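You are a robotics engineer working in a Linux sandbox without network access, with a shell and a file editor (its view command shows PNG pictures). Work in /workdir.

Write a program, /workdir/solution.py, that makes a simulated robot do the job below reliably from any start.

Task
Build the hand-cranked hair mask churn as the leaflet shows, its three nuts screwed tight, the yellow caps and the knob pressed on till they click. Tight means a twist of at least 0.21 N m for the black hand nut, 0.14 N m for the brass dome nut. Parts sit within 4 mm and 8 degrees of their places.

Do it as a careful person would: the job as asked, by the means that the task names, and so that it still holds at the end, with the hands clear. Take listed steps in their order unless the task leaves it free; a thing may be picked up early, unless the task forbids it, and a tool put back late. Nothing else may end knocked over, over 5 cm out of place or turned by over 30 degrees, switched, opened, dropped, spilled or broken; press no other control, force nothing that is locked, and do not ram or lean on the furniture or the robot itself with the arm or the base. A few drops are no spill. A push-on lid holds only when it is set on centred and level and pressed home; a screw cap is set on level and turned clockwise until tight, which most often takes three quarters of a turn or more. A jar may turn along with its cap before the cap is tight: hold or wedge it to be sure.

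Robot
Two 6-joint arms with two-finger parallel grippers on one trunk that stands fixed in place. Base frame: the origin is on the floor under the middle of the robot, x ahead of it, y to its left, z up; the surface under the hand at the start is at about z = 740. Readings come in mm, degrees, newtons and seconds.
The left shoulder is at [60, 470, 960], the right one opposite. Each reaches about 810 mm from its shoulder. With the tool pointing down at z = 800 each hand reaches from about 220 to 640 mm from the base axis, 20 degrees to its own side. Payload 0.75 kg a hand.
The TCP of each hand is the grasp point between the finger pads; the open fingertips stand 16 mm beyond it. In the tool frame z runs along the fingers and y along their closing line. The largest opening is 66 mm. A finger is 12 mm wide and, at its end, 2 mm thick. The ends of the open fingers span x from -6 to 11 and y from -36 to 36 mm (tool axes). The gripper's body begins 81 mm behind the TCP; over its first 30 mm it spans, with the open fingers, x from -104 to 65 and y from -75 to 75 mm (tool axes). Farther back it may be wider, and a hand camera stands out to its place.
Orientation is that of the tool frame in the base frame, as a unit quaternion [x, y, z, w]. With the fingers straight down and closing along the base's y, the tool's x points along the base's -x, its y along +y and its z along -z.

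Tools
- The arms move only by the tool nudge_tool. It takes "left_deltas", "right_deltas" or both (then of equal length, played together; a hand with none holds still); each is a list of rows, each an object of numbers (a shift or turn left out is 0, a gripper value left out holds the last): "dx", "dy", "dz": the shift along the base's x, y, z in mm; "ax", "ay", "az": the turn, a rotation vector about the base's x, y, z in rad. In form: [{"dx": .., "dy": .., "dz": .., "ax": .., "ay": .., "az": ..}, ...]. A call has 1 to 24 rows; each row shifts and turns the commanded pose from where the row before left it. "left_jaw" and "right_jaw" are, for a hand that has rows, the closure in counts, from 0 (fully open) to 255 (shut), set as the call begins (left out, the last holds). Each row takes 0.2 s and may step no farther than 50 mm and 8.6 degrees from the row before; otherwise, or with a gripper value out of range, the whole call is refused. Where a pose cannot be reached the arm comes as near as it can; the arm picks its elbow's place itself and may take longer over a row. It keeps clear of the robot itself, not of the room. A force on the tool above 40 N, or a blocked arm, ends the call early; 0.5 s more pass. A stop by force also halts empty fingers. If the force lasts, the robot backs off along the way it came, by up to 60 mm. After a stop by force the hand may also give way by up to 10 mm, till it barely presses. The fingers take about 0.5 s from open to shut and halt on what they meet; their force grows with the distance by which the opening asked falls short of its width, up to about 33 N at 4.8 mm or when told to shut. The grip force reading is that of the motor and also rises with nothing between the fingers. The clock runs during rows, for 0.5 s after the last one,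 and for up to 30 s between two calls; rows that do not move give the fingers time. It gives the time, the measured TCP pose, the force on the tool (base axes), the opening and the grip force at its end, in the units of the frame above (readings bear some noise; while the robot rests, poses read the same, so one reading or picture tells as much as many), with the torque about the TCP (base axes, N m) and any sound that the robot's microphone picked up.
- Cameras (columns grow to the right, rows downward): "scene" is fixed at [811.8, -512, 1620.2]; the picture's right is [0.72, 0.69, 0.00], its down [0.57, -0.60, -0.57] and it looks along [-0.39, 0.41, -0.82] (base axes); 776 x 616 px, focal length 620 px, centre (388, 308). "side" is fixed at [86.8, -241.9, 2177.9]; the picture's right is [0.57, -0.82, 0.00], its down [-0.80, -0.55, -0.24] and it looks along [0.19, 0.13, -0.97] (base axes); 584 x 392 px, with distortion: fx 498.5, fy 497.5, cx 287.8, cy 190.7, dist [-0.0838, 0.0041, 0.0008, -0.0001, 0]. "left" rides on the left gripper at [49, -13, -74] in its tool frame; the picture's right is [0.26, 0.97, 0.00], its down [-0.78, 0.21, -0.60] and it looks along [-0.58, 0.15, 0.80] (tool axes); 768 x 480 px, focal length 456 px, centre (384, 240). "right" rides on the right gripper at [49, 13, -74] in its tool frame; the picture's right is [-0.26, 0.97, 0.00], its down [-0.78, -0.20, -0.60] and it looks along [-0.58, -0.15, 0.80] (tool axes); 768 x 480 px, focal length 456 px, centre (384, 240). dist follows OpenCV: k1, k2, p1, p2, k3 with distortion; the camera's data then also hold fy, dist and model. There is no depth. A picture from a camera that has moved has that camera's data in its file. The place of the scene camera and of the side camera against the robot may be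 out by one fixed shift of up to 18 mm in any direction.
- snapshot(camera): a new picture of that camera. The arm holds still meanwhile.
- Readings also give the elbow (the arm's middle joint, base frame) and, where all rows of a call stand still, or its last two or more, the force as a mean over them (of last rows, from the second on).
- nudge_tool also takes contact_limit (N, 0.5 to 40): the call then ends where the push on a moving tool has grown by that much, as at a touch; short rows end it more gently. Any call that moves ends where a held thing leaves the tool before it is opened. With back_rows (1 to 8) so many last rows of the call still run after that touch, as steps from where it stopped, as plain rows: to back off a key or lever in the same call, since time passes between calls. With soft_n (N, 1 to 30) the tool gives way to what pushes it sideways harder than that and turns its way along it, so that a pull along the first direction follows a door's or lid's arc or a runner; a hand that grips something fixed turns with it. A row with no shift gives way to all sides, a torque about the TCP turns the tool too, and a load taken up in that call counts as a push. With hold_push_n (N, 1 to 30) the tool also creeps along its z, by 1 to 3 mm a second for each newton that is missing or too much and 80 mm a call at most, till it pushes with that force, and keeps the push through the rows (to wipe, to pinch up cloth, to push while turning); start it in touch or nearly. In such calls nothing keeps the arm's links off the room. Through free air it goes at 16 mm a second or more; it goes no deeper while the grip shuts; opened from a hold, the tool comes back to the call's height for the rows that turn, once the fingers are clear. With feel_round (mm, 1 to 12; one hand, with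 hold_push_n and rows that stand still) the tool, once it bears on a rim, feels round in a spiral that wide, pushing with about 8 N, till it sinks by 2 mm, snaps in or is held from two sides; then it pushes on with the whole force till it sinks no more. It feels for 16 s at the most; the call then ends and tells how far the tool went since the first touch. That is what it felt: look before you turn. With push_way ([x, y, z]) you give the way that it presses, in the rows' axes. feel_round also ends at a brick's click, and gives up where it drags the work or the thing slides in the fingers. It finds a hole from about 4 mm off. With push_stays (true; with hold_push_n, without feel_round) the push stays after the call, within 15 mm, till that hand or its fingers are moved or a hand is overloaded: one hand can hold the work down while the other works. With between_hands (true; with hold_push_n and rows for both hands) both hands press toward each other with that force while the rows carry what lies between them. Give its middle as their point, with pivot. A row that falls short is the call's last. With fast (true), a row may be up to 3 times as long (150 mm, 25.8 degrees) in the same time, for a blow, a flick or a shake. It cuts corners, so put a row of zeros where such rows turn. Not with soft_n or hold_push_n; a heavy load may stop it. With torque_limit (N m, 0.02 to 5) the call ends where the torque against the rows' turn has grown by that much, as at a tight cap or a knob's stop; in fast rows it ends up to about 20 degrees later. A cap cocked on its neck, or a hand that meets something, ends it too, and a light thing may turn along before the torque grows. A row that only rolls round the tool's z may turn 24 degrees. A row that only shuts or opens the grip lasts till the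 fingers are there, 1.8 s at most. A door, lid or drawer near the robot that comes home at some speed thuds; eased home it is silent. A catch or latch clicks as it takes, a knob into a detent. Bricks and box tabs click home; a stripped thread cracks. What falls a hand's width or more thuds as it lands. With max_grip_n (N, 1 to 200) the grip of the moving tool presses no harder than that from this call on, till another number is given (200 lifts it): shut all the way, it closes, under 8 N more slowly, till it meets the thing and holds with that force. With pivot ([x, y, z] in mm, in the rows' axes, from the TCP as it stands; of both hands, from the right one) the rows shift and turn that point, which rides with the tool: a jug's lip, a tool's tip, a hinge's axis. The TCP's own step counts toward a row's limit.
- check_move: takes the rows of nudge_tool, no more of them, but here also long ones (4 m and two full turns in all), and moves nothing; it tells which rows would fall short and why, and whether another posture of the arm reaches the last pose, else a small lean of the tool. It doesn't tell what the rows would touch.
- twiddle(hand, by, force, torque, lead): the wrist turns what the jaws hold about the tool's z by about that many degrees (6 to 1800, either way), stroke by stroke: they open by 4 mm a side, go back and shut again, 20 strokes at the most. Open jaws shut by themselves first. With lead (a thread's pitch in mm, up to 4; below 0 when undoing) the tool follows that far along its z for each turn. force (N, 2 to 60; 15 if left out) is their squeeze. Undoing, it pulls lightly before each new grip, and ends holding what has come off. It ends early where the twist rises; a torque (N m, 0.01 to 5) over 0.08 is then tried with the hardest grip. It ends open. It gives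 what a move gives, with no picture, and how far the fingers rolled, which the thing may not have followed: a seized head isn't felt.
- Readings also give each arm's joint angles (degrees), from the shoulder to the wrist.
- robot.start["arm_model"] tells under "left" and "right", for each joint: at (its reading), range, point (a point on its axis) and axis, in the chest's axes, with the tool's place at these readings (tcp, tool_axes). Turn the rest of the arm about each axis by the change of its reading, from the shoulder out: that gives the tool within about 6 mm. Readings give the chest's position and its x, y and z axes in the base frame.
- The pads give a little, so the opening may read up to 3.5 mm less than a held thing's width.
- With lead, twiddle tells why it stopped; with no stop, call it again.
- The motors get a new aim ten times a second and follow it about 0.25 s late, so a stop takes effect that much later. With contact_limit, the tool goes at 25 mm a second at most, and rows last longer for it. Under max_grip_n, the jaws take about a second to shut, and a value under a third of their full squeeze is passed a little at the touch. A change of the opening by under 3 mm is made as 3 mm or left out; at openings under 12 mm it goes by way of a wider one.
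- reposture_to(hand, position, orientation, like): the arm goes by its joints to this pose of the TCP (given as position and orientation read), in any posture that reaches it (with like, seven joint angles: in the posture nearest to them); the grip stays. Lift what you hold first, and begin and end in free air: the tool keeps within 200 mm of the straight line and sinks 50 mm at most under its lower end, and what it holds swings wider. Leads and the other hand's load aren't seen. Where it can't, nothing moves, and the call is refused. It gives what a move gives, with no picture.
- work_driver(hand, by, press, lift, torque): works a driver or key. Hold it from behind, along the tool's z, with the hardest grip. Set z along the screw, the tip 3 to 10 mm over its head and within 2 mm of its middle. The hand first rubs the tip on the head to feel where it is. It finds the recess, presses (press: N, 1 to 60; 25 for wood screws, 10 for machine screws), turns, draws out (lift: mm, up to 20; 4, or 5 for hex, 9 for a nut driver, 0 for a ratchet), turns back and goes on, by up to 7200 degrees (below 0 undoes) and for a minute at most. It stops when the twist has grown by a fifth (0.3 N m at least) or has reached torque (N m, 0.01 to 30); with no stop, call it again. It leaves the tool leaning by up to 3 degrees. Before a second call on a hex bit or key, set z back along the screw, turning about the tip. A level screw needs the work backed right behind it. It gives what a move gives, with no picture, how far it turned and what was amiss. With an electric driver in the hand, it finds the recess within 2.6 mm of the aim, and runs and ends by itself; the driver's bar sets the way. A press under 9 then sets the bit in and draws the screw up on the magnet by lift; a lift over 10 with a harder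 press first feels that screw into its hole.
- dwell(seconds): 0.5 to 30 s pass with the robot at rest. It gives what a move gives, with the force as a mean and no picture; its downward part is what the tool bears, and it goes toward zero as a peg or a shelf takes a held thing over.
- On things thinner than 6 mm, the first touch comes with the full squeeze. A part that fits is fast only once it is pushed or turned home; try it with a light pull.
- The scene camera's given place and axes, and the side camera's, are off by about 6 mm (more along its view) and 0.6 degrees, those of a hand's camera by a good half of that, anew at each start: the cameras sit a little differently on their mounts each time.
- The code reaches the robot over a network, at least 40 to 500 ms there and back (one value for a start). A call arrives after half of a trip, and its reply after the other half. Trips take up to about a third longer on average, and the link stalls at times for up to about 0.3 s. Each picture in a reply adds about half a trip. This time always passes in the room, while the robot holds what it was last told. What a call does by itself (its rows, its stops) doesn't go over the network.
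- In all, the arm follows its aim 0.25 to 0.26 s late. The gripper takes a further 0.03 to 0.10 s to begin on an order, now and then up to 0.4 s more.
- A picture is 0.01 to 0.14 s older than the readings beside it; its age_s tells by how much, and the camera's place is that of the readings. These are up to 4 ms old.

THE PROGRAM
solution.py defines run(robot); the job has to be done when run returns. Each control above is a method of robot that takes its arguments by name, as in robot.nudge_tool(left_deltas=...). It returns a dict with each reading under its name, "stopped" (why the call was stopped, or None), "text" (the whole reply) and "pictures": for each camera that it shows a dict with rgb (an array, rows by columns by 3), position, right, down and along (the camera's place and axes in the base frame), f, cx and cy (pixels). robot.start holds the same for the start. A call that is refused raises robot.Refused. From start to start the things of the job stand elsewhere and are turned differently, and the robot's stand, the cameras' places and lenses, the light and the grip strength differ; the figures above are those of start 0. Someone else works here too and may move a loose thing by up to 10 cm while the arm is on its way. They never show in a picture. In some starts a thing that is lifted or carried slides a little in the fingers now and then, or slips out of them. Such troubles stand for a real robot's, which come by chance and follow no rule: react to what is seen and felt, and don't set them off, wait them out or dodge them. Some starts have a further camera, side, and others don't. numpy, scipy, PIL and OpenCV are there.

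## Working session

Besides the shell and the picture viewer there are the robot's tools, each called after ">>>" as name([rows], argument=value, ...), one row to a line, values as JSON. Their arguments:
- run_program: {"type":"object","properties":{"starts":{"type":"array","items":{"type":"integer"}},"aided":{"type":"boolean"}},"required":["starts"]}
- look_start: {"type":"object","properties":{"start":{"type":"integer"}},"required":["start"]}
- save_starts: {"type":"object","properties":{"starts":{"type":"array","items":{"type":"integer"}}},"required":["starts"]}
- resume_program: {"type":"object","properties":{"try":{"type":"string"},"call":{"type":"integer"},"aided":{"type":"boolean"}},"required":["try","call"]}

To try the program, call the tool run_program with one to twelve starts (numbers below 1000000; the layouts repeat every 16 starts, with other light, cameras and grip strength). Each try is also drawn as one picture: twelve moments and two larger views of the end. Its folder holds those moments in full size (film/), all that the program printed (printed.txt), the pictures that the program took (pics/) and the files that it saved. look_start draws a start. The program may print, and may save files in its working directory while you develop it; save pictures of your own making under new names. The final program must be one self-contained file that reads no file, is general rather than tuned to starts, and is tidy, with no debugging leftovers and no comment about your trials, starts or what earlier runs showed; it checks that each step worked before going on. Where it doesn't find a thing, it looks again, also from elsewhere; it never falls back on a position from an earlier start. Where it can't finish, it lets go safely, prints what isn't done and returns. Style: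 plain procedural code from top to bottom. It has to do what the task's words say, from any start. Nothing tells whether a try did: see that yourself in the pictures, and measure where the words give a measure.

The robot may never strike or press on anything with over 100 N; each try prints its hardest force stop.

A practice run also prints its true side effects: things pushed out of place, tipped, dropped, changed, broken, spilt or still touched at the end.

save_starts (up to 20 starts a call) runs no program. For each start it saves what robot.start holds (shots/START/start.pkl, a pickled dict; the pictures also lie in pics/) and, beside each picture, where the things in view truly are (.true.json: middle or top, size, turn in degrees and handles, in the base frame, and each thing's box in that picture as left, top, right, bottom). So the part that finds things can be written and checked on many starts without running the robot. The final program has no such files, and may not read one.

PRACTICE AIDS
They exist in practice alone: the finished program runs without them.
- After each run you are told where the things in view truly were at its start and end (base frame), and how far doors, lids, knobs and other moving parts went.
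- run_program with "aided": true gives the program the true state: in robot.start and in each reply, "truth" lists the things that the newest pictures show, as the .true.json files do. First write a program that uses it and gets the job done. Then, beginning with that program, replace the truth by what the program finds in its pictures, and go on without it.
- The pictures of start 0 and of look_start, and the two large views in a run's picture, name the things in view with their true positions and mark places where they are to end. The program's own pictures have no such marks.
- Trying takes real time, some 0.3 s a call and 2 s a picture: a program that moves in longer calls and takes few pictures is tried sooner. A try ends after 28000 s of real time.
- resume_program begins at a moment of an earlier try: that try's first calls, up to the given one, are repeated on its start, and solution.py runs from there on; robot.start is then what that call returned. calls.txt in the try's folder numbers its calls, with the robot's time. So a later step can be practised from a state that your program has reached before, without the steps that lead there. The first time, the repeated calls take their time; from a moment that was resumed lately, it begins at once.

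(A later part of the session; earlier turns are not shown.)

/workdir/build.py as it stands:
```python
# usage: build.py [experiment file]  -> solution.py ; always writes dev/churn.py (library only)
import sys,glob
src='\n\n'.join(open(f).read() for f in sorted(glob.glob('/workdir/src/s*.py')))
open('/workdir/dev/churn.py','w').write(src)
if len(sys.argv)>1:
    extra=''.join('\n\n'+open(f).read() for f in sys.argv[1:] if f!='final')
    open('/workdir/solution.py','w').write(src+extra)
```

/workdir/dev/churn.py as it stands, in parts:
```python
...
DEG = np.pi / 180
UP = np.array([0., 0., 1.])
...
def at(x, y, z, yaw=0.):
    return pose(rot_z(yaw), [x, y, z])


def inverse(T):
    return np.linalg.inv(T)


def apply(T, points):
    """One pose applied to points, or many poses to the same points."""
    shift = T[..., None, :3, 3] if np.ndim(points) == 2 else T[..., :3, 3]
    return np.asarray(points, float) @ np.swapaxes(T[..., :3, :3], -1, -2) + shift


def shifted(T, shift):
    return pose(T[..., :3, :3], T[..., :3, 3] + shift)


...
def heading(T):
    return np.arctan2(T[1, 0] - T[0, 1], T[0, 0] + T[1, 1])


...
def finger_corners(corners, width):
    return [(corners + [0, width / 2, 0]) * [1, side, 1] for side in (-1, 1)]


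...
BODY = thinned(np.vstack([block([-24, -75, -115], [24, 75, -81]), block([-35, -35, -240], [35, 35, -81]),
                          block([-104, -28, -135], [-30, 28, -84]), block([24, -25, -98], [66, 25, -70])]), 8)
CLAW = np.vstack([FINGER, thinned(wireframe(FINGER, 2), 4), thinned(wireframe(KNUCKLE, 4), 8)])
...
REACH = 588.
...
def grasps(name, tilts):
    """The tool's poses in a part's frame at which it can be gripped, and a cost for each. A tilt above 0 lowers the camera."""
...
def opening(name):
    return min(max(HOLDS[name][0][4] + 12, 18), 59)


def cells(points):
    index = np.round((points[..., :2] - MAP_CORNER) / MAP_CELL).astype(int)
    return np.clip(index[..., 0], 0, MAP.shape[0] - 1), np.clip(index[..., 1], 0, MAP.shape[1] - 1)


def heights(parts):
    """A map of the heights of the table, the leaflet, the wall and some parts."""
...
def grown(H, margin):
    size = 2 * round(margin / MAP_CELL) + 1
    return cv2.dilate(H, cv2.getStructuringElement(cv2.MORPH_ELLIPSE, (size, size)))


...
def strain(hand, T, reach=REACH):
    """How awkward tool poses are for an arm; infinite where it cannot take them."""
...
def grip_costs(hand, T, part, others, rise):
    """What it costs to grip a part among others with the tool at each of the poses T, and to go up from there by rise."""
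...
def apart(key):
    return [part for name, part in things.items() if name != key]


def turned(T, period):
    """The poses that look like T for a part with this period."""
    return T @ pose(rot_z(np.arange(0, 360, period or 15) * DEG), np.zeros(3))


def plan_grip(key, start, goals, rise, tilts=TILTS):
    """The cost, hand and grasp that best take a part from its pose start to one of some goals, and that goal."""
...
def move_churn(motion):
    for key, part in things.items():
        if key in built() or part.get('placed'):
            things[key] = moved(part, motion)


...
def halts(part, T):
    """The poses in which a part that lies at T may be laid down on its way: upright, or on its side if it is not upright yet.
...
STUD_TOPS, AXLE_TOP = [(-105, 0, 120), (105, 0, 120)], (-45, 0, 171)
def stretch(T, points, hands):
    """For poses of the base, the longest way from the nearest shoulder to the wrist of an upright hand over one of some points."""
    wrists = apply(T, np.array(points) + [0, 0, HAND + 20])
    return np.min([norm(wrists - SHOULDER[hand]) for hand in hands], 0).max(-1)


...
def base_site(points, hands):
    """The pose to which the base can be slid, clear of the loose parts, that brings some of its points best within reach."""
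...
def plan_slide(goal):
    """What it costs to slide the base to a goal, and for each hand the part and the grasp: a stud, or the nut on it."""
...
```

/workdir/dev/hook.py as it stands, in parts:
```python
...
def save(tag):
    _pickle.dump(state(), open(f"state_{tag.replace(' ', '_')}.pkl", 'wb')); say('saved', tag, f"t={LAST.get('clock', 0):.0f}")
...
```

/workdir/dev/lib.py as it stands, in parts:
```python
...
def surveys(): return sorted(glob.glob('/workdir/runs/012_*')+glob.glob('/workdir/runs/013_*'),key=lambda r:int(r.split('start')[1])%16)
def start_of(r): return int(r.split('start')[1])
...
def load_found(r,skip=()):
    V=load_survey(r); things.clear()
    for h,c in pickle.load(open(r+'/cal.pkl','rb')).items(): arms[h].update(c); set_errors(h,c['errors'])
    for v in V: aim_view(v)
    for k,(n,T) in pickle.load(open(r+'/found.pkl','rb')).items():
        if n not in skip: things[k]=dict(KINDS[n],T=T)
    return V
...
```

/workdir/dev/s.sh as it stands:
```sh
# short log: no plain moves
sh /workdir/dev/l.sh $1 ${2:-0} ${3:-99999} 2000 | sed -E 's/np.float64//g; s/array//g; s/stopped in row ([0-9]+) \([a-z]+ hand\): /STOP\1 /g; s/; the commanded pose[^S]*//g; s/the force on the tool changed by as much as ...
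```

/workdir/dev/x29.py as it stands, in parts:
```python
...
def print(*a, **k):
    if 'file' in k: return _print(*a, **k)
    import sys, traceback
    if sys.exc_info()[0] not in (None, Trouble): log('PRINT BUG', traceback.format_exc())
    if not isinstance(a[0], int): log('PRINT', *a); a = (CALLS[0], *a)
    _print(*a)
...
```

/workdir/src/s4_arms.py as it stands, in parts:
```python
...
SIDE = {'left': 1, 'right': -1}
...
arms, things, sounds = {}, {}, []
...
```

```bash
cd /workdir; cat src/s9_building.py src/s5_survey.py; cat dev/hook.py dev/hook1.py dev/hook2.py
```

```text
# ---------------------------------------------------------------- moving the churn within reach

STUD_TOPS, AXLE_TOP = [(-105, 0, 120), (105, 0, 120)], (-45, 0, 171)


def stretch(T, points, hands):
    """For poses of the base, the longest way from the nearest shoulder to the wrist of an upright hand over one of some points."""
    wrists = apply(T, np.array(points) + [0, 0, HAND + 20])
    return np.min([norm(wrists - SHOULDER[hand]) for hand in hands], 0).max(-1)


def between(A, B, share):
    return twist(share * untwist(B @ inverse(A), A[:3, 3]), A[:3, 3]) @ A


def base_site(points, hands):
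    """The pose to which the base can be slid, clear of the loose parts, that brings some of its points best within reach."""
    T = things['base']['T']
    H = grown(heights([part for key, part in things.items() if key not in built()]), 6)
    if 'bridge' not in built():
        H = np.maximum(H, heights([dict(things['bridge'], solids=[solid(box(130, 82), 0, 8)])]))
    blocked = ((H > MAT + 1) | (floor(MAP) < MAT)) & (np.abs((MAP - T[:2, 3]) @ T[:2, :2]) > [127, 67]).any(-1)
    sole = thinned(block([-125, -65, 0], [125, 65, 0], 9), 1)
    askew = wrap(heading(T) - heading(things['mat']['T']), np.pi)
    turns = [0, -askew / 2, -askew, -askew - 10 * DEG, -askew + 10 * DEG]
    moves = np.stack(np.meshgrid(np.arange(-120, 41, 4.), np.arange(-300, 301, 4.), turns), -1).reshape(-1, 3)

    def along(moves, t):
        return pose(rot_z(heading(T) + t * moves[:, 2]), T[:3, 3] + t * moves * [1, 1, 0])

    ends = along(moves, 1)
    far = np.max([np.minimum(*(stretch(ends, [top], [hand]) for top in STUD_TOPS)) for hand in SIDE], 0)
    cost = np.maximum(stretch(ends, points, hands), 562) + .2 * np.maximum(far - 650, 0)
    moves = moves[np.argsort(cost + .03 * norm(moves[:, :2]) + 40 * np.abs(askew + moves[:, 2]))]
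    for batch in np.array_split(moves, len(moves) // 500):
        for t in np.linspace(1, 0, 12, endpoint=False):
            batch = batch[~blocked[cells(apply(along(batch, t), sole))].any(1)]
        if len(batch):
            return along(batch, 1)[0]
    return T


def plan_slide(goal):
    """What it costs to slide the base to a goal, and for each hand the part and the grasp: a stud, or the nut on it."""
    start, total, grips = things['base']['T'], 0, {}
    for hand, side in SIDE.items():
        stud = max(apply(start, STUD_TOPS), key=lambda point: side * point[1])
        key = next((key for key in ('nut', 'nut 2') if key in built() and norm(middle(things[key]) - stud) < 20), 'base')
        G, own = grasps(things[key]['name'], np.arange(-10, 51, 5))
        T = things[key]['T'] @ G
        cost = own + np.where(norm(T[:, :2, 3] - stud[:2]) < 30, 0, np.inf) + grip_costs(hand, T, things[key], apart(key), 40)
        move_churn(goal @ inverse(start))
        cost += grip_costs(hand, things[key]['T'] @ G, things[key], apart(key), 40)
        move_churn(start @ inverse(goal))
        total += cost.min() / 4
        grips[hand] = key, G[cost.argmin()]
    return total, grips


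def carry_base(stages):
    """Lifts the base, which both hands hold, off the mat, takes it through stages of motions, and sets it down."""
    tools, lag = {hand: arms[hand]['T'] for hand in SIDE}, dict(left=7 * UP, right=7 * UP)
    for motions in stages:
        for _ in range(3):
            aims = {hand: shifted(motions @ tools[hand], 13 * UP) for hand in SIDE}
            through = follow({hand: joints_for(hand, shifted(aims[hand], lag[hand])) for hand in SIDE}, rest=2, touching=True, may_stop=True)
            miss = {hand: (aims[hand][-1] - arms[hand]['T'])[:3, 3] for hand in SIDE}
            if not through or max(map(norm, miss.values())) < 3:
                break
            motions, lag = motions[-1:], {hand: lag[hand] + .7 * miss[hand] for hand in SIDE}
    ends = {hand: shifted(arms[hand]['T'], UP * (tools[hand] - arms[hand]['T'])[2, 3]) for hand in SIDE}
    follow({hand: [joints_for(hand, ends[hand])] for hand in SIDE}, pace=3, rest=1, may_stop=True)
    return tools


def slide_base(goal):
    """Moves the base to a goal with both hands."""
    cost, grips = plan_slide(goal)
    if cost == np.inf:
        raise Trouble('the base cannot be gripped')
    park('right')
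    for hand, (key, grasp) in grips.items():
        T = things[key]['T'] @ grasp
        travel(hand, vantage(hand, T, T[:3, 3], 20), jaw=66)
        need_churn(look(hand))
        close_in(hand, things[key]['T'] @ grasp, opening(things[key]['name']))
    send({hand: [row([0])] for hand in SIDE}, jaw=0, max_grip_n=200)
    if any(abs(arms[hand]['width'] + 1 - HOLDS[things[key]['name']][0][4]) > 3.2 for hand, (key, _) in grips.items()):
        raise Trouble('the base is not between the fingers')
    start = things['base']['T']
    count = int(norm(apply(goal, STUD_TOPS) - apply(start, STUD_TOPS)).max() / 6) + 2
    motions = np.array([between(start, goal, k / count) @ inverse(start) for k in range(count + 1)])
    tools = carry_base([motions[:1], motions[1:]])
    was, now = (np.array([T[:3, 3] * [1, 1, 0] for T in poses]) for poses in (tools.values(), [arms[hand]['T'] for hand in SIDE]))
    angle = np.arctan2(*(now[0] - now[1])[1::-1]) - np.arctan2(*(was[0] - was[1])[1::-1])
    move_churn(twist(np.r_[(now - was).mean(0), UP * angle], was.mean(0)))
    for hand, (key, _) in grips.items():
        set_jaw(hand, opening(things[key]['name']) + 6)
    for hand in SIDE:
        T = arms[hand]['T']
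        travel(hand, vantage(hand, T, T[:3, 3], 20), jaw=66)
        check_churn(look(hand))
# ---------------------------------------------------------------- calibrating the arms

TABLE, MAT = 740., 748.
FLAT = np.array([30, 30, .05, .0005, .0005, .1])
ERROR_SPREAD = np.r_[np.array([.7, .5, .5, 2.2, 1.5, 2.5]) * DEG, 4, 2.5, 1.7, .005, .006, .003]
VIEW_SPREAD = np.array([.4, .4, .4, .001, .001, .001])


def aim_view(view, residue=np.zeros(6)):
    """Sets a view's pose from its joint readings and the arm's present error figures."""
    view['tool'] = tool_at(view['hand'], view['q'])
    T = view['tool'] @ arms[view['hand']]['mount']
    view['T'] = twist(residue, T[:3, 3]) @ T


def calibrate(views, parts, reaches):
    """Adjusts the arms' error figures and the places of flat-standing parts till the outlines lie on the edges in all views."""
    first_view = 24 + 6 * len(parts)
    spread = np.concatenate([ERROR_SPREAD] * 2 + [FLAT] * len(parts) + [VIEW_SPREAD] * len(views))
    x = np.r_[arms['left']['errors'], arms['right']['errors'], np.zeros(len(spread) - 24)]
    for reach in reaches:
        H, g = np.diag(spread ** -2), -x / spread ** 2
        for j, view in enumerate(views):
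            hand, eye = view['hand'], view['T'][:3, 3]
            _, points, axes = chain(hand, view['q'] + arms[hand]['offsets'])
            points, axes = np.vstack([points, [SHOULDER[hand]] * 3]), np.vstack([axes, np.eye(3)])
            carry = np.insert(np.c_[np.cross(axes, eye - points), axes], [6] * 3, np.eye(3, 6), 0).T
            for i, part in enumerate(parts):
                line = outline(view, part, parts)
                if len(line['uv']) > 10:
                    offset, strength = seek(view, line, reach)
                    by_camera = -sensitivity(view, line, eye)
                    A = np.c_[by_camera @ carry, sensitivity(view, line, part['T'][:3, 3]), by_camera]
                    weight = strength * (1 + line['contour']) / (1 + (offset / reach) ** 2) ** 2 / (2 * reach ** 2)
                    k = np.r_[np.arange(12) + 12 * (hand == 'right'), np.arange(6) + 24 + 6 * i, np.arange(6) + first_view + 6 * j]
                    H[np.ix_(k, k)] += A.T @ (A * weight[:, None])
                    g[k] += A.T @ (weight * offset)
        step = np.linalg.solve(H, g)
        x += step
        set_errors('left', x[:12].copy())
        set_errors('right', x[12:24].copy())
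        for part, change in zip(parts, step[24:].reshape(-1, 6)):
            part['T'] = twist(change, part['T'][:3, 3]) @ part['T']
        for view, residue in zip(views, x[first_view:].reshape(-1, 6)):
            aim_view(view, residue)
            view['residue'] = residue
import pickle as _pickle, time as _time
from PIL import Image as _Image
np.set_printoptions(linewidth=220, suppress=True, precision=1)
LOG = []
TAG = ['']
CALLS = [0]
LAST = {}
TRUTH, TRUTH_AT = [], [0]
def log(*a):
    with open('log.txt', 'a') as f: print(CALLS[0], *a, file=f)
def say(*a):
    log(*a); print(CALLS[0], *a)
class Counted:
    def __init__(self, r): self.r, self.start, self.Refused = r, r.start, r.Refused
    def __getattr__(self, name):
        def call(**kw):
            rep = getattr(self.r, name)(**kw); CALLS[0] += 1
            if rep.get('truth'): TRUTH[:] = rep['truth'] if isinstance(rep['truth'], list) else rep['truth']['things']; TRUTH_AT[0] = CALLS[0]
            if name != 'snapshot':
                LAST.update(rep)
                hs = [h for h in SIDE if h + '_deltas' in kw or kw.get('hand') == h] or list(SIDE)
                opts = {k: (len(v) if k.endswith('deltas') else v) for k, v in kw.items()}
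                extra = [l for l in rep['text'].split('\n') if not l.startswith(('left_', 'right_', 'chest', 'clock', 'left joints', 'right joints', 'stops so far', 'stopped in'))]
                log(' ', name, opts, f"t={rep['clock']:.0f}", *[f"{h[0]} p={np.array(rep[h + '_position'])} F={np.array(rep[h + '_contact_force'])} w={rep[h + '_width']} g={rep[h + '_grasp_force']}" for h in hs], rep['stopped'] or '', ' '.join(extra)[:600])
            return rep
        return call
_make_view = make_view
def make_view(hand, picture):
    v = _make_view(hand, picture); a = arms[hand]; v['n'] = len(LOG); v['call'] = CALLS[0]
    LOG.append(dict(hand=hand, read=a['q'].copy(), width=a['width'], tag=TAG[0], errors=a['errors'].copy(), mount=a['mount'].copy(), slack=a['slack'].copy(), call=CALLS[0], state=state()))
    _pickle.dump(LOG, open('looks.pkl', 'wb'))
    return v
def state():
    return dict(things={k: {a: (b.copy() if a == 'T' else b) for a, b in p.items() if a == 'name' or a not in KINDS[p['name']]} for k, p in things.items()}, arms={h: dict(a) for h, a in arms.items()}, calls=CALLS[0])
def save(tag):
    _pickle.dump(state(), open(f"state_{tag.replace(' ', '_')}.pkl", 'wb')); say('saved', tag, f"t={LAST.get('clock', 0):.0f}")
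def load(path):
    s = _pickle.load(open('/workdir/runs/' + path, 'rb')); things.update({k: dict(KINDS[p['name']], **p) for k, p in s['things'].items()}); arms.update(s['arms']); CALLS[0] = s['calls']
def begin(r):
    global link
    link = Counted(r)
def show(v, tag, keys=None):
    im = ((np.clip(v['image'], 0, 255) / 255.) ** .7 * 255).astype(np.uint8); ps = [p for p in things.values()]
    for k, p in things.items():
        if k != 'mat' and (keys is None or k in keys):
            for u in outline(v, p, ps)['uv'][::2]: cv2.circle(im, tuple(np.round(u * 8).astype(int)), 5, (255, 0, 255), -1, cv2.LINE_AA, 3)
    cv2.putText(im, f"{v['call']} {tag}", (5, 20), 0, .6, (255, 255, 0), 2)
    _Image.fromarray(im).save(f"v{v['call']:04d}.jpg", quality=88)
def rel(A, B):
    """A against B: shift and turn in degrees"""
    return f"{A[:3, 3] - B[:3, 3]} {turn_vector(A[:3, :3] @ B[:3, :3].T) / DEG}"
TRUE_NAME = {'base': 'churn base', 'pot': 'enamel pot', 'bar': 'pivot bar', 'paddle': 'wire paddle', 'sleeve': 'black sleeve', 'bush': 'brass bush', 'gear': 'small gear', 'bridge': 'green bridge', 'collar': 'steel collar', 'big gear': 'big gear', 'crank': 'crank arm', 'cap': 'yellow shaft cap', 'nut': 'hand nut', 'dome nut': 'dome', 'knob': 'knob'}
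TRUE_BASE = []
def truly(key):
    """true middle of a part in the true base's frame, beside my estimate in my base's frame"""
    b = [t for t in TRUTH if t['name'] == 'churn base']
    if b: TRUE_BASE[:] = b
    p = things[key]; mine = inverse(things['base']['T']) @ p['T']; m = apply(mine, p['middle'])
    text = f"mine {m} yaw {heading(mine) / DEG:.1f} tilt {lean(mine) / DEG:.1f}"
    if not TRUE_BASE: return text
    b = TRUE_BASE[0]; B = inverse(at(b['centre'][0], b['centre'][1], 748, (b['yaw'] + 180) * DEG))
    ts = [t for t in TRUTH if TRUE_NAME.get(p['name'], p['name'].split()[-1]) in t['name']]
    if not ts: return text
    t = min(ts, key=lambda t: norm(apply(B, t['centre']) - m))
    return text + f" true {apply(B, t['centre'])} yaw {wrap(t['yaw'] - b['yaw'], 360):.1f} tilt {t.get('tilt')} z {np.array(t.get('foot_top_z', [0, 0])) - 748}"
MOVES = []
_follow = follow
def follow(paths, **k):
    before = {h: dict(hand=h, q0=arms[h]['q'].copy(), slack0=arms[h]['slack'].copy(), path=np.array(paths[h]), held=arms[h]['held'], touching=k.get('touching', False), pace=k.get('pace', 30), rest=k.get('rest', 0), lead=rows_along(h, paths[h], k.get('pace', 30.))[1], tag=TAG[0]) for h in paths}
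    try:
        return _follow(paths, **k)
    finally:
        for h, b in before.items():
            MOVES.append(dict(b, q1=arms[h]['q'].copy(), F=LAST.get(h + '_contact_force'), M=LAST.get(h + '_moment'), call=CALLS[0], stopped=LAST.get('stopped'), rub=np.array(arms[h].get('rubbing', 1)).copy()))
            with open('moves.pkl', 'ab') as f: _pickle.dump(MOVES[-1], f)
def wrap_fn(name, after, before=lambda *a, **k: None):
    f = globals()[name]
    def g(*a, **k):
        s = before(*a, **k); r = f(*a, **k); after(s, r, *a, **k); return r
    globals()[name] = g
def tilt_of(G): return round(np.degrees(np.arctan2(-G[2, 0], -G[2, 2])))
def _a(_, r, *a, **k): LAST['fit'] = (round(r[1], 2), r[2])
wrap_fn('fit', _a)
def _a(T, ok, views, key, spread, *_, **__): log('part', key, ok, round(things[key].get('share', 0), 2), rel(things[key]['T'], T), 'at', (inverse(things['base']['T']) @ things[key]['T'])[:3, 3], 'tool', (inverse(things[key]['T']) @ views[-1]['tool'])[:3, 3]); show(views[-1], 'part ' + key)
wrap_fn('check_part', _a, lambda views, key, spread, *_, **__: things[key]['T'])
def _a(G, s, view): log('grip', s, LAST.get('fit'), rel(arms[view['hand']]['grip'], G)); show(view, 'grip')
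wrap_fn('check_grip', _a, lambda view: arms[view['hand']]['grip'])
def _a(T, s, view, again=False): log('churn', s, LAST.get('fit'), rel(things['base']['T'], T), 'z', round(things['base']['T'][2, 3] - MAT, 1)); show(view, 'churn')
wrap_fn('check_churn', _a, lambda view, again=False: things['base']['T'])
def _a(_, r, *a): log('plan', r[2], things['base']['T'][:2, 3], round(r[0], 1), [(l[1], round(l[0], 1), 'tilt', tilt_of(l[2]), l[3][:3, 3]) for l in r[1] if len(l) > 1])
wrap_fn('plan_step', _a)
def off(hand, goal): return (inverse(goal) @ held_pose(hand))[:3, 3]
def _a(_, r, hand, goal, level): log('lower', round(level, 1), r, off(hand, goal), arms[hand]['force'])
wrap_fn('lower', _a)
def _a(_, r, hand, goal, level): log('hover', round(level, 1), off(hand, goal))
wrap_fn('hover', _a)
def _a(_, r, hand, key, seat): log('verify', key, round(things[key].get('share', 0), 2), truly(key))
wrap_fn('verify', _a)
def _a(_, goal, hand, host, seat, entry):
    key = arms[hand]['held']; things[key]['T'] = held_pose(hand); log('aimed', key, hand, off(hand, goal), truly(key), '| host', truly(host) if host != 'base' else '', '| cam', (inverse(things['base']['T']) @ arms[hand]['T'] @ arms[hand]['mount'])[:3, 3] - (inverse(things['base']['T']) @ held_pose(hand))[:3, 3])
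wrap_fn('aim', _a)
def _a(q, r, hand, to, **k): log('roll', round((arms[hand]['q'][5] - q[5]) / DEG, 1), (arms[hand]['q'] - q)[:5] / DEG, 'M', LAST[hand + '_moment'], 'tilt', round(180 - lean(arms[hand]['T']) / DEG, 1), r)
wrap_fn('roll', _a, lambda hand, to, **k: arms[hand]['q'])
def where(hand): return (inverse(things['base']['T']) @ held_pose(hand))[:3, 3]
def _a(s, r, hand, T, force): log('bear', force, where(hand), arms[hand]['force'])
wrap_fn('bear', _a)
def _a(s, r, hand, goal, within): log('shifted', off(hand, goal))
wrap_fn('shift_to', _a)
def _a(T, r, hand): log('watch', rel(things['base']['T'], T))
wrap_fn('watch', _a, lambda hand: things['base']['T'])
def _a(T, r, goal): log('slid', T[:3, 3], goal[:3, 3], things['base']['T'][:3, 3], round(stretch(things['base']['T'], STUD_TOPS, SIDE)), round(stretch(things['base']['T'], [AXLE_TOP], SIDE)))
wrap_fn('slide_base', _a, lambda goal: things['base']['T'])
def _a(T, r, key, near): say('found', key, round(things[key]['score'], 2), middle(things[key]), 'tilt', round(lean(things[key]['T']) / DEG), 'was', near)
wrap_fn('search', _a)
ATTEMPTS = 6
def _a(_, r, hand, goal, level): log('rub', off(hand, goal), arms[hand]['force'])
wrap_fn('rub', _a)
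def _a(_, r, views, part, others):
    if part['name'] in ('cap', 'knob', 'dome nut'): log('wrong way', part['name'], round(r, 2), len(views))
wrap_fn('wrong_way_round', _a)
```

```bash
sleep 20; cat /tmp/d0.txt
```

```text
(no output)
```

```bash
ps aux | grep t_dry | head -3; cat /tmp/d0.txt; cd /workdir/dev; export OMP_NUM_THREADS=1; cat > /tmp/ft.py <<'E'
import faulthandler,sys,runpy
faulthandler.dump_traceback_later(40,repeat=True)
sys.argv=['t_dry.py','0']; sys.path.insert(0,'/workdir/dev')
runpy.run_path('t_dry.py',run_name='__main__')
E
python3 ../build.py; timeout 130 python3 /tmp/ft.py 2>&1 | grep -v site-packages | head -80
```

```text
agent    10147  0.0  0.0   4320  2640 ?        S    00:05   0:00 grep t_dry
0 0 [] 197 {'rows': 299, 'calls': 40, 'strokes': 0} [466,-51,90] pot:L25 !!Trouble: no hand can bring the bar to its place as it lies.@fetch<put_on<install !!Trouble: no hand can bring the bar to its place as it lies.@fetch<put_on<install !!Trouble: no hand can bring the bar to its place as it lies.@fetch<put_on<install !!Trouble: no hand can bring the bar to its place as it lies.@fetch<put_on<install GAVE UP
Timeout (0:00:40)!
Thread 0x00007fe26ab61780 (most recent call first):
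  File "/workdir/dev/churn.py", line 789 in floor
  File "/workdir/dev/churn.py", line 1110 in heights
  File "/workdir/dev/churn.py", line 1164 in grip_costs
  File "/workdir/dev/churn.py", line 1187 in plan_grip
  File "/workdir/dev/churn.py", line 1686 in plan_fetch
  File "/workdir/dev/churn.py", line 1693 in plan_fetch
  File "/workdir/dev/churn.py", line 1693 in plan_fetch
  File "/workdir/dev/churn.py", line 1837 in plan_step
  File "/workdir/dev/churn.py", line 1850 in bring_within_reach
  File "/workdir/dev/churn.py", line 1870 in fetch
  File "/workdir/dev/churn.py", line 2115 in put_on
  File "/workdir/dev/churn.py", line 2133 in install
  File "/workdir/dev/churn.py", line 2187 in persist
  File "t_dry.py", line 96 in <module>
  File "<frozen runpy>", line 88 in _run_code
  File "<frozen runpy>", line 98 in _run_module_code
  File "<frozen runpy>", line 294 in run_path
  File "/tmp/ft.py", line 4 in <module>
Timeout (0:00:40)!
Thread 0x00007fe26ab61780 (most recent call first):
  File "/workdir/dev/churn.py", line 789 in floor
  File "/workdir/dev/churn.py", line 1110 in heights
  File "/workdir/dev/churn.py", line 1164 in grip_costs
  File "/workdir/dev/churn.py", line 1191 in plan_grip
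  File "/workdir/dev/churn.py", line 1686 in plan_fetch
  File "/workdir/dev/churn.py", line 1693 in plan_fetch
  File "/workdir/dev/churn.py", line 1693 in plan_fetch
  File "/workdir/dev/churn.py", line 1837 in plan_step
  File "/workdir/dev/churn.py", line 1850 in bring_within_reach
  File "/workdir/dev/churn.py", line 1870 in fetch
  File "/workdir/dev/churn.py", line 2115 in put_on
  File "/workdir/dev/churn.py", line 2133 in install
  File "/workdir/dev/churn.py", line 2187 in persist
  File "t_dry.py", line 96 in <module>
  File "<frozen runpy>", line 88 in _run_code
  File "<frozen runpy>", line 98 in _run_module_code
  File "<frozen runpy>", line 294 in run_path
  File "/tmp/ft.py", line 4 in <module>
Timeout (0:00:40)!
Thread 0x00007fe26ab61780 (most recent call first):
  File "/workdir/dev/churn.py", line 790 in floor
  File "/workdir/dev/churn.py", line 1110 in heights
  File "/workdir/dev/churn.py", line 1164 in grip_costs
  File "/workdir/dev/churn.py", line 1191 in plan_grip
  File "/workdir/dev/churn.py", line 1689 in <genexpr>
  File "/workdir/dev/churn.py", line 1689 in plan_fetch
  File "/workdir/dev/churn.py", line 1693 in plan_fetch
  File "/workdir/dev/churn.py", line 1837 in plan_step
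  File "/workdir/dev/churn.py", line 1850 in bring_within_reach
  File "/workdir/dev/churn.py", line 1870 in fetch
  File "/workdir/dev/churn.py", line 2115 in put_on
  File "/workdir/dev/churn.py", line 2133 in install
  File "/workdir/dev/churn.py", line 2187 in persist
  File "t_dry.py", line 96 in <module>
  File "<frozen runpy>", line 88 in _run_code
  File "<frozen runpy>", line 98 in _run_module_code
  File "<frozen runpy>", line 294 in run_path
  File "/tmp/ft.py", line 4 in <module>
```

```bash
cd /workdir/dev; export OMP_NUM_THREADS=1; cat lib.py | head -60; cat > t_b0.py <<'E'
from lib import *
import time
for i in sys.argv[1:]:
    r=surveys()[int(i)]; load_found(r); things['base']['seat']=np.eye(4)
    for h in SIDE: arms[h].update(force=np.zeros(3),held=None,width=66)
    points=[AXLE_TOP,*STUD_TOPS]; site,now=base_site(points,SIDE),stretch(things['base']['T'],points,SIDE)
    if now>575 and stretch(site,points,SIDE)<now-4: move_churn(site@inverse(things['base']['T']))
    things['pot'].update(T=things['base']['T']@at(25,0,18),seat=at(25,0,18))
    part=things['bar']; print(i,start_of(r)%16,'base',things['base']['T'][:3,3],heading(things['base']['T'])/DEG,'bar',part['T'][:3,3],heading(part['T'])/DEG)
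    goals=turned(things['base']['T']@at(25,0,21.7),180)
    for tilt in range(-50,51,5):
        G,own=grasps('bar',np.array([tilt])); s=''
        for hand in SIDE:
            c0=grip_costs(hand,part['T']@G,part,apart('bar'),50)
            T=(goals[:,None]@G).reshape(-1,4,4)
            c1=grip_costs(hand,T,dict(part,T=goals[0]),apart('bar'),91).reshape(2,-1)
            st=np.maximum(strain(hand,T),strain(hand,shifted(T,UP*91),REACH+8)-1.5).reshape(2,-1)
            s+=f' | {hand} start {np.isfinite(c0).sum():2d} {c0.min():.1f} goal reach {np.isfinite(st).sum():2d} clear {np.isfinite(c1).sum():2d} {c1.min():.1f} both {(own+c0+1.5*c1).min():.1f}'
        print(tilt,s)
E
python3 t_b0.py 0
```

```text
import sys,pickle,json,glob; sys.path.insert(0,'/workdir/dev')
import churn as C
from churn import *
from PIL import Image
np.set_printoptions(linewidth=200,suppress=True,precision=2)
def reset():
    for h in SIDE: arms[h]=dict(mount=MOUNT[h],slack=np.zeros(6),held=None,width=66); set_errors(h,np.zeros(12))
reset()
def looks(run):
    """records of a run made with hook.py, each with its picture"""
    d=glob.glob(f'/workdir/runs/{run}*')[0] if not run.startswith('/') else run
    L=pickle.load(open(d+'/looks.pkl','rb')); fs=sorted((f for f in glob.glob(d+'/pics/*.png') if f.endswith(('left.png','right.png')) and not f.split('/')[-1].startswith('000_')),key=lambda f:int(f.split('/')[-1].split('_')[0]))
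    for l,f in zip(L,fs[len(fs)-len(L):]): l['file']=f
    return L
def old(run):
    out=[]
    for s in pickle.load(open(f'/workdir/runs/{run}/shots.pkl','rb')):
        h=s['cam']; p=s['pic']; u,_,vt=np.linalg.svd(np.transpose([p['right'],p['down'],p['along']]))
        out.append(dict(hand=h,read=solve_chain(h,pose(u@vt,p['position'])@inverse(MOUNT[h])),width=s['r'][h+'_width'],tag=s['tag'],rgb=p['rgb']))
    return out
def view_of(l,logged=False):
    h=l['hand']; a=arms[h]
    if logged: set_errors(h,l['errors']); a['mount']=l['mount']
    a['width']=l['width']; a['q']=l['read']; a['T']=tool_at(h,a['q'])
    rgb=l['rgb'] if 'rgb' in l else np.array(Image.open(l['file']).convert('RGB'))
    v=make_view(h,dict(rgb=rgb,f=455.9,cx=384,cy=240)); v['rgb']=rgb; v['tag']=l['tag']; return v
def draw(v,items,gain=.7,scale=1,crop=None,dot=True):
    im=((v['rgb']/255.)**gain*255).astype(np.uint8); im=cv2.resize(im,None,fx=scale,fy=scale,interpolation=cv2.INTER_CUBIC); pts=[]
    for part in items:
        uv=outline(v,part,items)['uv']; pts.append(uv)
        for u in uv: cv2.circle(im,tuple(np.round(((u+.5)*scale-.5)*8).astype(int)),4,(255,0,255),-1,cv2.LINE_AA,3)
    if crop:
        uv=pts[0] if len(pts[0]) else np.array([[384,240.]]); c=((uv.min(0)+uv.max(0))/2*scale).astype(int); im=np.pad(im,((crop,crop),(crop,crop),(0,0)))[c[1]+crop//2:c[1]+crop//2+crop,c[0]+crop//2:c[0]+crop//2+crop]
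    return np.ascontiguousarray(im)
def grid(ims,cols,out='/tmp/a.png'):
    ims=list(ims); ims+=[ims[0]*0]*(-len(ims)%cols); Image.fromarray(np.vstack([np.hstack(ims[i:i+cols]) for i in range(0,len(ims),cols)])).save(out)
def truth(start): return json.load(open(f'/workdir/shots/{start%16}/pics/000_scene.true.json'))['things']
def dims_step(build,par,obs,free,reach=1.5,prior=.7,eps=.1,par0=None,spread=(3,3,3,.05,.05,.05)):
    """one Gauss-Newton step on dimensions; obs: list of [view, T, others]; each view's pose is free"""
    keys=list(free); sh=kind('x','',build(par)); alt=[kind('x','',build({**par,k:par[k]+eps})) for k in keys]; H=np.eye(len(keys))/prior**2; g=np.zeros(len(keys)); qs=[]
    if par0: g-=np.array([par[k]-par0[k] for k in keys])/prior**2
    for o in obs:
        v,T=o[0],o[1]; others=o[2] if len(o)>2 else ()
        m,q,n,_=fit([v],[dict(sh,T=T)],T[:3,3],spread,others,reaches=(reach,reach)); o[1]=T=m@T; qs.append(q)
        L=outline(v,dict(sh,T=T),others)
        if len(L['uv'])<20: continue
        d,s=seek(v,L,reach); A=sensitivity(v,L,T[:3,3]); B=[]
        for a in alt:
            M=outline(v,dict(a,T=T),others); D=norm(L['points'][:,None]-M['points'][None])+5*(L['solid'][:,None]!=M['solid'][None])+2*(1-L['n']@M['n'].T); j=D.argmin(1); ok=D[np.arange(len(j)),j]<1.2
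            b=((M['uv'][j]-L['uv'])*unit(L['n']+M['n'][j])).sum(1)/eps; B.append(np.where(ok,b,0))
        B=np.array(B).T; w=s*(1+L['contour'])/(1+(d/(.5*reach))**2)**2/(2*reach**2)
        Haa=A.T@(A*w[:,None])+np.diag(np.array(spread,float)**-2); Hab=A.T@(B*w[:,None]); K=np.linalg.solve(Haa,Hab)
        H+=B.T@(B*w[:,None])-Hab.T@K; g+=B.T@(w*d)-K.T@(A.T@(w*d))
    x=np.linalg.solve(H,g); sd=np.sqrt(np.diag(np.linalg.inv(H)))
    for k,a in zip(keys,x): par[k]=round(float(par[k]+np.clip(a,-.6,.6)),3)
    return np.array(qs),dict(zip(keys,sd.round(2)))

import os
NAME={'churn base':'base','enamel pot':'pot','pivot bar':'bar','wire paddle':'paddle','black sleeve':'sleeve','brass bush':'bush','small gear':'gear','green bridge':'bridge','steel collar':'collar','big gear':'big gear','crank arm':'crank','yellow shaft cap':'cap'}
def surveys(): return sorted(glob.glob('/workdir/runs/012_*')+glob.glob('/workdir/runs/013_*'),key=lambda r:int(r.split('start')[1])%16)
0 0 base [466.39 -51.3  748.06] 90.01211657385925 bar [580.12 381.13 739.85] 8.690463753250997
-50  | left start 10 1.4 goal reach 26 clear  0 inf both inf | right start  0 inf goal reach 32 clear  0 inf both inf
-45  | left start 21 0.7 goal reach 28 clear  0 inf both inf | right start  0 inf goal reach 36 clear  0 inf both inf
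-40  | left start 24 0.6 goal reach 30 clear  0 inf both inf | right start  0 inf goal reach 36 clear  0 inf both inf
-35  | left start 27 0.5 goal reach 24 clear  0 inf both inf | right start  0 inf goal reach 36 clear  0 inf both inf
-30  | left start 30 0.4 goal reach 22 clear  0 inf both inf | right start  0 inf goal reach 36 clear  0 inf both inf
-25  | left start 33 0.4 goal reach 16 clear  0 inf both inf | right start  0 inf goal reach 34 clear  0 inf both inf
-20  | left start 38 0.3 goal reach 10 clear  0 inf both inf | right start  0 inf goal reach 32 clear  0 inf both inf
-15  | left start 39 0.3 goal reach  6 clear  0 inf both inf | right start  0 inf goal reach 26 clear  4 3.4 both inf
-10  | left start 44 0.1 goal reach  0 clear  0 inf both inf | right start  0 inf goal reach 16 clear  2 3.1 both inf
-5  | left start 43 0.0 goal reach  0 clear  0 inf both inf | right start  0 inf goal reach 12 clear 12 3.4 both inf
0  | left start 42 0.0 goal reach  0 clear  0 inf both inf | right start  0 inf goal reach  0 clear  0 inf both inf
5  | left start 42 0.0 goal reach  0 clear  0 inf both inf | right start  0 inf goal reach 14 clear  4 1.8 both inf
10  | left start 42 0.0 goal reach  0 clear  0 inf both inf | right start  0 inf goal reach 20 clear  2 2.0 both inf
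15  | left start 40 0.0 goal reach  8 clear  0 inf both inf | right start  0 inf goal reach 34 clear 12 0.9 both inf
20  | left start 38 0.3 goal reach 12 clear  0 inf both inf | right start  0 inf goal reach 36 clear  8 0.2 both inf
25  | left start 36 0.6 goal reach 24 clear  0 inf both inf | right start  0 inf goal reach 38 clear  4 1.5 both inf
30  | left start 33 0.9 goal reach 28 clear  0 inf both inf | right start  0 inf goal reach 40 clear  2 1.4 both inf
35  | left start 27 1.2 goal reach 30 clear  0 inf both inf | right start  0 inf goal reach 40 clear  0 inf both inf
40  | left start 25 1.4 goal reach 32 clear  0 inf both inf | right start  0 inf goal reach 38 clear  0 inf both inf
45  | left start 23 1.6 goal reach 30 clear  0 inf both inf | right start  0 inf goal reach 38 clear  0 inf both inf
50  | left start 18 1.7 goal reach 26 clear  0 inf both inf | right start  0 inf goal reach 36 clear  0 inf both inf
```

```bash
cd /workdir/dev; export OMP_NUM_THREADS=1; cat > t_b1.py <<'E'
from lib import *
import time
for i in sys.argv[1:]:
    r=surveys()[int(i)]; load_found(r); things['base']['seat']=np.eye(4)
    for h in SIDE: arms[h].update(force=np.zeros(3),held=None,width=66)
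    points=[AXLE_TOP,*STUD_TOPS]; site,now=base_site(points,SIDE),stretch(things['base']['T'],points,SIDE)
    if now>575 and stretch(site,points,SIDE)<now-4: move_churn(site@inverse(things['base']['T']))
    things['pot'].update(T=things['base']['T']@at(25,0,18),seat=at(25,0,18))
    seat=at(25,0,21.7); part=things['bar']
    start=things['base']['T']
    for hand in SIDE:
        site=base_site([seat[:3,3]+10*UP],[hand]); print(hand,'site',site[:3,3],heading(site)/DEG,stretch(site,[seat[:3,3]+10*UP],[hand]),plan_slide(site)[0])
        move_churn(site@inverse(start)); t=time.time(); print(plan_grip('bar',part['T'],turned(things['base']['T']@seat,180),91,np.arange(-50,51,5))[:2],time.time()-t); move_churn(start@inverse(site))
    for h in halts(part,part['T']):
        a=plan_grip('bar',part['T'],h,30); print('halt',h[0][:3,3],heading(h[0])/DEG,a[:2],plan_grip('bar',h[0],turned(things['base']['T']@seat,180),91,np.arange(-50,51,5))[:2])
    H=heights(list(things.values())); im=np.uint8(np.clip((H-735)*3,0,255)); im=cv2.resize(im[::-1,::-1][50:400],None,fx=1.5,fy=1.5); Image.fromarray(im).save('/tmp/a.png')
E
python3 t_b1.py 0; cd ..; sh dev/s.sh 044_start48 0 140 200 | grep -E "plan|slid|PRINT|aimed|lower|grip" | head -50
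```

```text
left site [466.39 -43.3  748.06] 90.01211657385925 636.510965882498 0.16975707879108146
(inf,) 0.21957945823669434
right site [ 466.39 -111.3   748.06] 90.01211657385925 560.3036108868197 0.29086985989900493
(inf,) 0.2144641876220703
halt [366. 126. 748.] 0.0 (np.float64(0.20990162299300166), 'left') (inf,)
halt [366. 126. 748.] 90.0 (np.float64(0.3759891657606309), 'left') (inf,)
halt [380. 204. 748.] 0.0 (np.float64(0.4188130039314825), 'left') (inf,)
halt [380. 204. 748.] 90.0 (np.float64(0.5313224730021122), 'left') (inf,)
60 {left: 1, right: 1, max_grip_n: 200, left_jaw: 255, right_jaw: 255} t=159 l p=[491.8 16.8 859.2] F=[-1.3 2.6 2. ] w=7.6 g=32.6 r p=[ 494.1 -199.2 803.2] F=[-0.9 -0.5 2.9] w=7.6 g=33.0 
73 slid [498.2 -91.2 748. ] [466.2 -51.2 748. ] [463.1 -49.8 748.2] 591 580
73 plan pot [463.1 -49.8] 0.8 [(left, (0.8), tilt, 25, ([462.7, -24.8, 766.2]))]
83 {left: 1, max_grip_n: 200, left_jaw: 255} t=201 l p=[511.4 96.3 808.3] F=[-2.6 2.6 2.8] w=3.5 g=32.7 
88 grip True ((0.69), 101) [ 1.1 -0.7 -0.2] [-0. -0.5 -1.1]
98 grip True ((0.73), 101) [ 0. -0.1 0.1] [ 0. -0.1 -0.1]
103 grip True ((0.72), 103) [-0.2 0. 0.2] [ 0.1 -0.1 0. ]
103 aimed pot left [ 0. -0.8 11.9] mine [24.5 0.2 64.9] yaw -120.3 tilt 0.4 | host | cam [ 54.5 82. 108.8]
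105 lower 0.5 True [-1.3 -0.1 0.6] [ 1. -1.6 1.6]
105 lower 0.5 True [-1.3 -0.1 0.6] [ 1. -1.6 1.6]
105 lower 0.5 True [-1.3 -0.1 0.6] [ 1. -1.6 1.6]
111 plan bar [462.3 -47.9] 7.0 [(left, (7.0), tilt, -25, ([462. , -23. , 769.6]))]
111 plan bar [462.3 -39.9] 3.1 [(left, (3.1), tilt, 20, ([462.1, -14.9, 769.6]))]
111 plan bar [ 462.3 -107.9] inf []
119 {left: 1, max_grip_n: 200, left_jaw: 255} t=306 l p=[555.2 382.8 775. ] F=[0.5 0. 4.5] w=4.6 g=32.6 
124 grip True ((0.95), 148) [-0.2 0.3 0.3] [-0.7 -0.2 0.4]
132 grip True ((0.95), 150) [ 0. 0. -0.] [-0.1 0.1 -0.1]
132 aimed bar left [-0.4 0.5 72.5] mine [ 24.5 0.4 114.2] yaw -0.1 tilt 0.2 | host | cam [-10.9 -12.6 120.6]
135 lower 60 False [-2.4 -1.3 64.3] [0.4 0.3 4.3]
139 lower 60 True [-0.1 -1.3 61.5] [ 1.5 -2.4 4.7]
```

View /tmp/a.png

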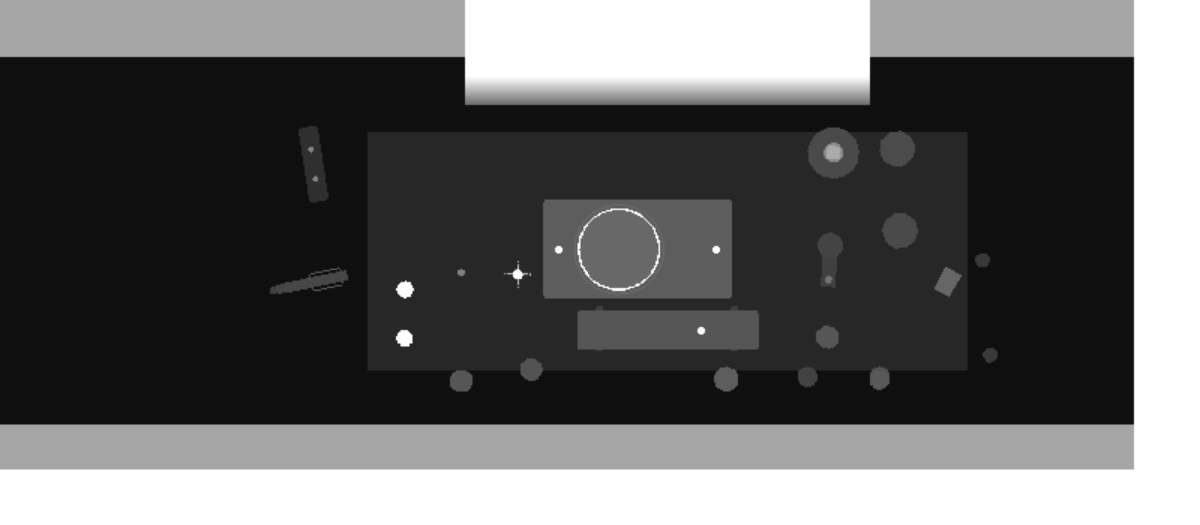

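```bash
cd /workdir/dev; export OMP_NUM_THREADS=1; cat > t_b2.py <<'E'
from lib import *
import time
for i in sys.argv[1:]:
    r=surveys()[int(i)]; load_found(r); things['base']['seat']=np.eye(4)
    for h in SIDE: arms[h].update(force=np.zeros(3),held=None,width=66)
    points=[AXLE_TOP,*STUD_TOPS]; site,now=base_site(points,SIDE),stretch(things['base']['T'],points,SIDE)
    if now>575 and stretch(site,points,SIDE)<now-4: move_churn(site@inverse(things['base']['T']))
    things['pot'].update(T=things['base']['T']@at(25,0,18),seat=at(25,0,18))
    seat=at(25,0,21.7); part=things['bar']; goal=things['base']['T']@seat
    fingers=np.vstack(finger_corners(CLAW,opening('bar'))); every=heights([*apart('bar'),dict(part,T=goal)])
    for dy in (0,8):
      move_churn(at(0,dy,0)); goal=things['base']['T']@seat; every=heights([*apart('bar'),dict(part,T=goal)]); H2,H8=grown(every,2),grown(every,8)
      for tilt in range(10,46,5):
        G,own=grasps('bar',np.array([tilt])); T=goal@G; st=np.maximum(strain('left',T),strain('left',shifted(T,UP*91),REACH+8)-1.5)
        out=[]
        for k in np.flatnonzero(np.isfinite(st)):
            W=apply(T[k],fingers); d=W[:,2]-H2[cells(W)]; B=apply(T[k],BODY); e=B[:,2]-H8[cells(B)]
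            out.append((min(d.min(),e.min()-5),f'pin {k//24} yaw {k%24*15} st {st[k]:.1f} f {d.min():.0f} {fingers[d.argmin()].round()} n{(d<0).sum()} b {e.min():.0f} {BODY[e.argmin()].round()}'))
        for o in sorted(out)[::-1][:3]: print(dy,tilt,o[1])
E
python3 t_b2.py 0; grep -n "def floor" -B12 -A22 churn.py
```

```text
0 15 pin 0 yaw 210 st 1.5 f -11 [ 16.  26. -21.] n4 b -3 [ 45.  25. -70.]
0 15 pin 0 yaw 195 st 1.9 f -11 [ 16.  26. -21.] n5 b -5 [ 56.  15. -70.]
0 15 pin 0 yaw 240 st 1.7 f -14 [ 15.  25. -18.] n7 b 14 [ 24.  54. -81.]
0 20 pin 0 yaw 255 st 1.4 f -12 [ 16.  26. -21.] n6 b 19 [ -5.  54. -81.]
0 20 pin 0 yaw 195 st 0.9 f -12 [ 16.  26. -21.] n10 b -9 [ 45.  15. -70.]
0 20 pin 0 yaw 180 st 1.7 f -9 [ 17. -28. -25.] n8 b -9 [ 45.  -5. -70.]
0 25 pin 1 yaw 225 st 1.3 f -0 [ 19. -36. -38.] n1 b 14 [ 24.  64. -90.]
0 25 pin 1 yaw 210 st 1.3 f -0 [ 19. -43. -38.] n1 b 13 [ 56.  15. -70.]
0 25 pin 1 yaw 240 st 1.8 f -7 [ 18. -30. -30.] n4 b 6 [ 24.  75. -81.]
0 30 pin 1 yaw 210 st 0.5 f -3 [ 19. -43. -38.] n2 b 11 [ 45. -15. -70.]
0 30 pin 1 yaw 225 st 0.5 f -4 [ 19. -33. -37.] n6 b 1 [ 24.  64. -81.]
0 30 pin 1 yaw 240 st 0.9 f -10 [ 18. -30. -30.] n9 b 4 [ 14.  75. -81.]
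0 35 pin 1 yaw 210 st 0.6 f -7 [ 19. -36. -38.] n6 b 5 [ 45.  -5. -70.]
0 35 pin 1 yaw 225 st 0.6 f -10 [ 18. -32. -34.] n11 b -6 [ 24.  64. -81.]
0 35 pin 1 yaw 240 st 0.6 f -14 [ 17. -29. -28.] n14 b 6 [  5.  75. -81.]
0 40 pin 1 yaw 210 st 1.3 f -10 [ 19. -36. -38.] n17 b -6 [ 24.  54. -90.]
0 40 pin 1 yaw 240 st 0.9 f -17 [ 17. -29. -28.] n19 b 5 [ 34.  25. -70.]
0 40 pin 1 yaw 225 st 1.4 f -14 [ 18. -31. -32.] n21 b -13 [ 24.  64. -81.]
0 45 pin 1 yaw 240 st 1.7 f -20 [ 17. -29. -28.] n27 b 2 [ -5.  75. -81.]
0 45 pin 1 yaw 255 st 1.2 f -23 [ 16. -27. -23.] n24 b 26 [  5.  15. -81.]
0 45 pin 0 yaw 285 st 2.8 f -24 [ 16.  26. -21.] n24 b 26 [  5. -15. -81.]
8 15 pin 0 yaw 255 st 1.8 f -11 [ 16.  26. -21.] n7 b 18 [  5.  54. -81.]
8 15 pin 0 yaw 210 st 1.1 f -11 [ 16.  26. -21.] n4 b -3 [ 45.  25. -70.]
8 15 pin 0 yaw 195 st 1.5 f -11 [ 16.  26. -21.] n5 b -5 [ 56.  15. -70.]
8 20 pin 0 yaw 270 st 1.9 f -12 [ 16.  26. -21.] n4 b 25 [-24.  54. -81.]
8 20 pin 0 yaw 255 st 1.0 f -12 [ 16.  26. -21.] n6 b 19 [ -5.  54. -81.]
8 20 pin 0 yaw 195 st 0.7 f -12 [ 16.  26. -21.] n10 b -9 [ 45.  15. -70.]
8 25 pin 1 yaw 225 st 0.9 f -0 [ 19. -36. -38.] n1 b 14 [ 24.  64. -90.]
8 25 pin 1 yaw 210 st 0.9 f -0 [ 19. -43. -38.] n1 b 13 [ 56.  15. -70.]
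8 25 pin 1 yaw 240 st 1.3 f -7 [ 18. -30. -30.] n4 b 6 [ 24.  75. -81.]
8 30 pin 1 yaw 210 st 0.4 f -3 [ 19. -43. -38.] n2 b 11 [ 45. -15. -70.]
8 30 pin 1 yaw 225 st 0.3 f -4 [ 19. -33. -37.] n6 b 1 [ 24.  64. -81.]
8 30 pin 1 yaw 240 st 0.6 f -10 [ 18. -30. -30.] n9 b 4 [ 14.  75. -81.]
8 35 pin 1 yaw 210 st 0.6 f -7 [ 19. -36. -38.] n6 b 5 [ 45.  -5. -70.]
8 35 pin 1 yaw 225 st 0.6 f -10 [ 18. -32. -34.] n11 b -6 [ 24.  64. -81.]
8 35 pin 1 yaw 240 st 0.5 f -14 [ 17. -29. -28.] n14 b 6 [  5.  75. -81.]
8 40 pin 1 yaw 210 st 1.5 f -10 [ 19. -36. -38.] n17 b -6 [ 24.  54. -90.]
8 40 pin 1 yaw 240 st 1.1 f -17 [ 17. -29. -28.] n19 b 5 [ 34.  25. -70.]
8 40 pin 1 yaw 225 st 1.5 f -14 [ 18. -31. -32.] n21 b -13 [ 24.  64. -81.]
8 45 pin 1 yaw 240 st 1.9 f -20 [ 17. -29. -28.] n27 b 2 [ -5.  75. -81.]
8 45 pin 1 yaw 255 st 1.2 f -23 [ 16. -27. -23.] n24 b 26 [  5.  15. -81.]
8 45 pin 0 yaw 285 st 2.4 f -24 [ 16.  26. -21.] n24 b 26 [  5. -15. -81.]
772-    return np.float32(view[colour])
773-
774-
775-def measure_cast(hand, views):
776-    """Finds a camera's colour cast from the mat."""
777-    logs = np.log(np.vstack([view['image'][view['free']][::50] for view in views]) + 6)
778-    tints, cast = logs[:, :2] - logs[:, 1:] - COLOURS['mat'][0][:2], np.zeros(2)
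779-    for width in (.1, .07, .05, .04):
780-        cast = np.median(tints[norm(tints - cast) < width], 0)
781-    arms[hand]['cast'] = np.float32(cast)
782-
783-
784:def floor(points):
785-    """The height of the mat or the table under some points."""
786-    if 'mat' not in things:
787-        return np.full(np.shape(points)[:-1], MAT)
788-    mat = things['mat']
789-    inside = np.abs((points[..., :2] - mat['T'][:2, 3]) @ mat['T'][:2, :2]) < mat['skin'][:, :2].max(0) - .7
790-    return np.where(inside.all(-1), MAT, TABLE)
791-
792-
793-def on_table(points):
794-    """Which points lie on the part of the table that is round the mat and in front of the leaflet."""
795-    x, y = np.moveaxis(points[..., :2] - things['mat']['T'][:2, 3], -1, 0)
796-    return (x > -210) & (x < np.where(np.abs(y) < 290, 180, 230)) & (y > -600) & (y < 520)
797-
798-
799-def on_ribs(points):
800-    """Which points lie over the two ribs of the mat that carry the bridge."""
801-    if 'mat' not in things:
802-        return False
803-    u, v, _ = apply(inverse(things['mat']['T']), points).T
804-    return (np.abs(np.abs(u) - 90) < 4) & (np.abs(v - 103) < 29)
805-
806-
```

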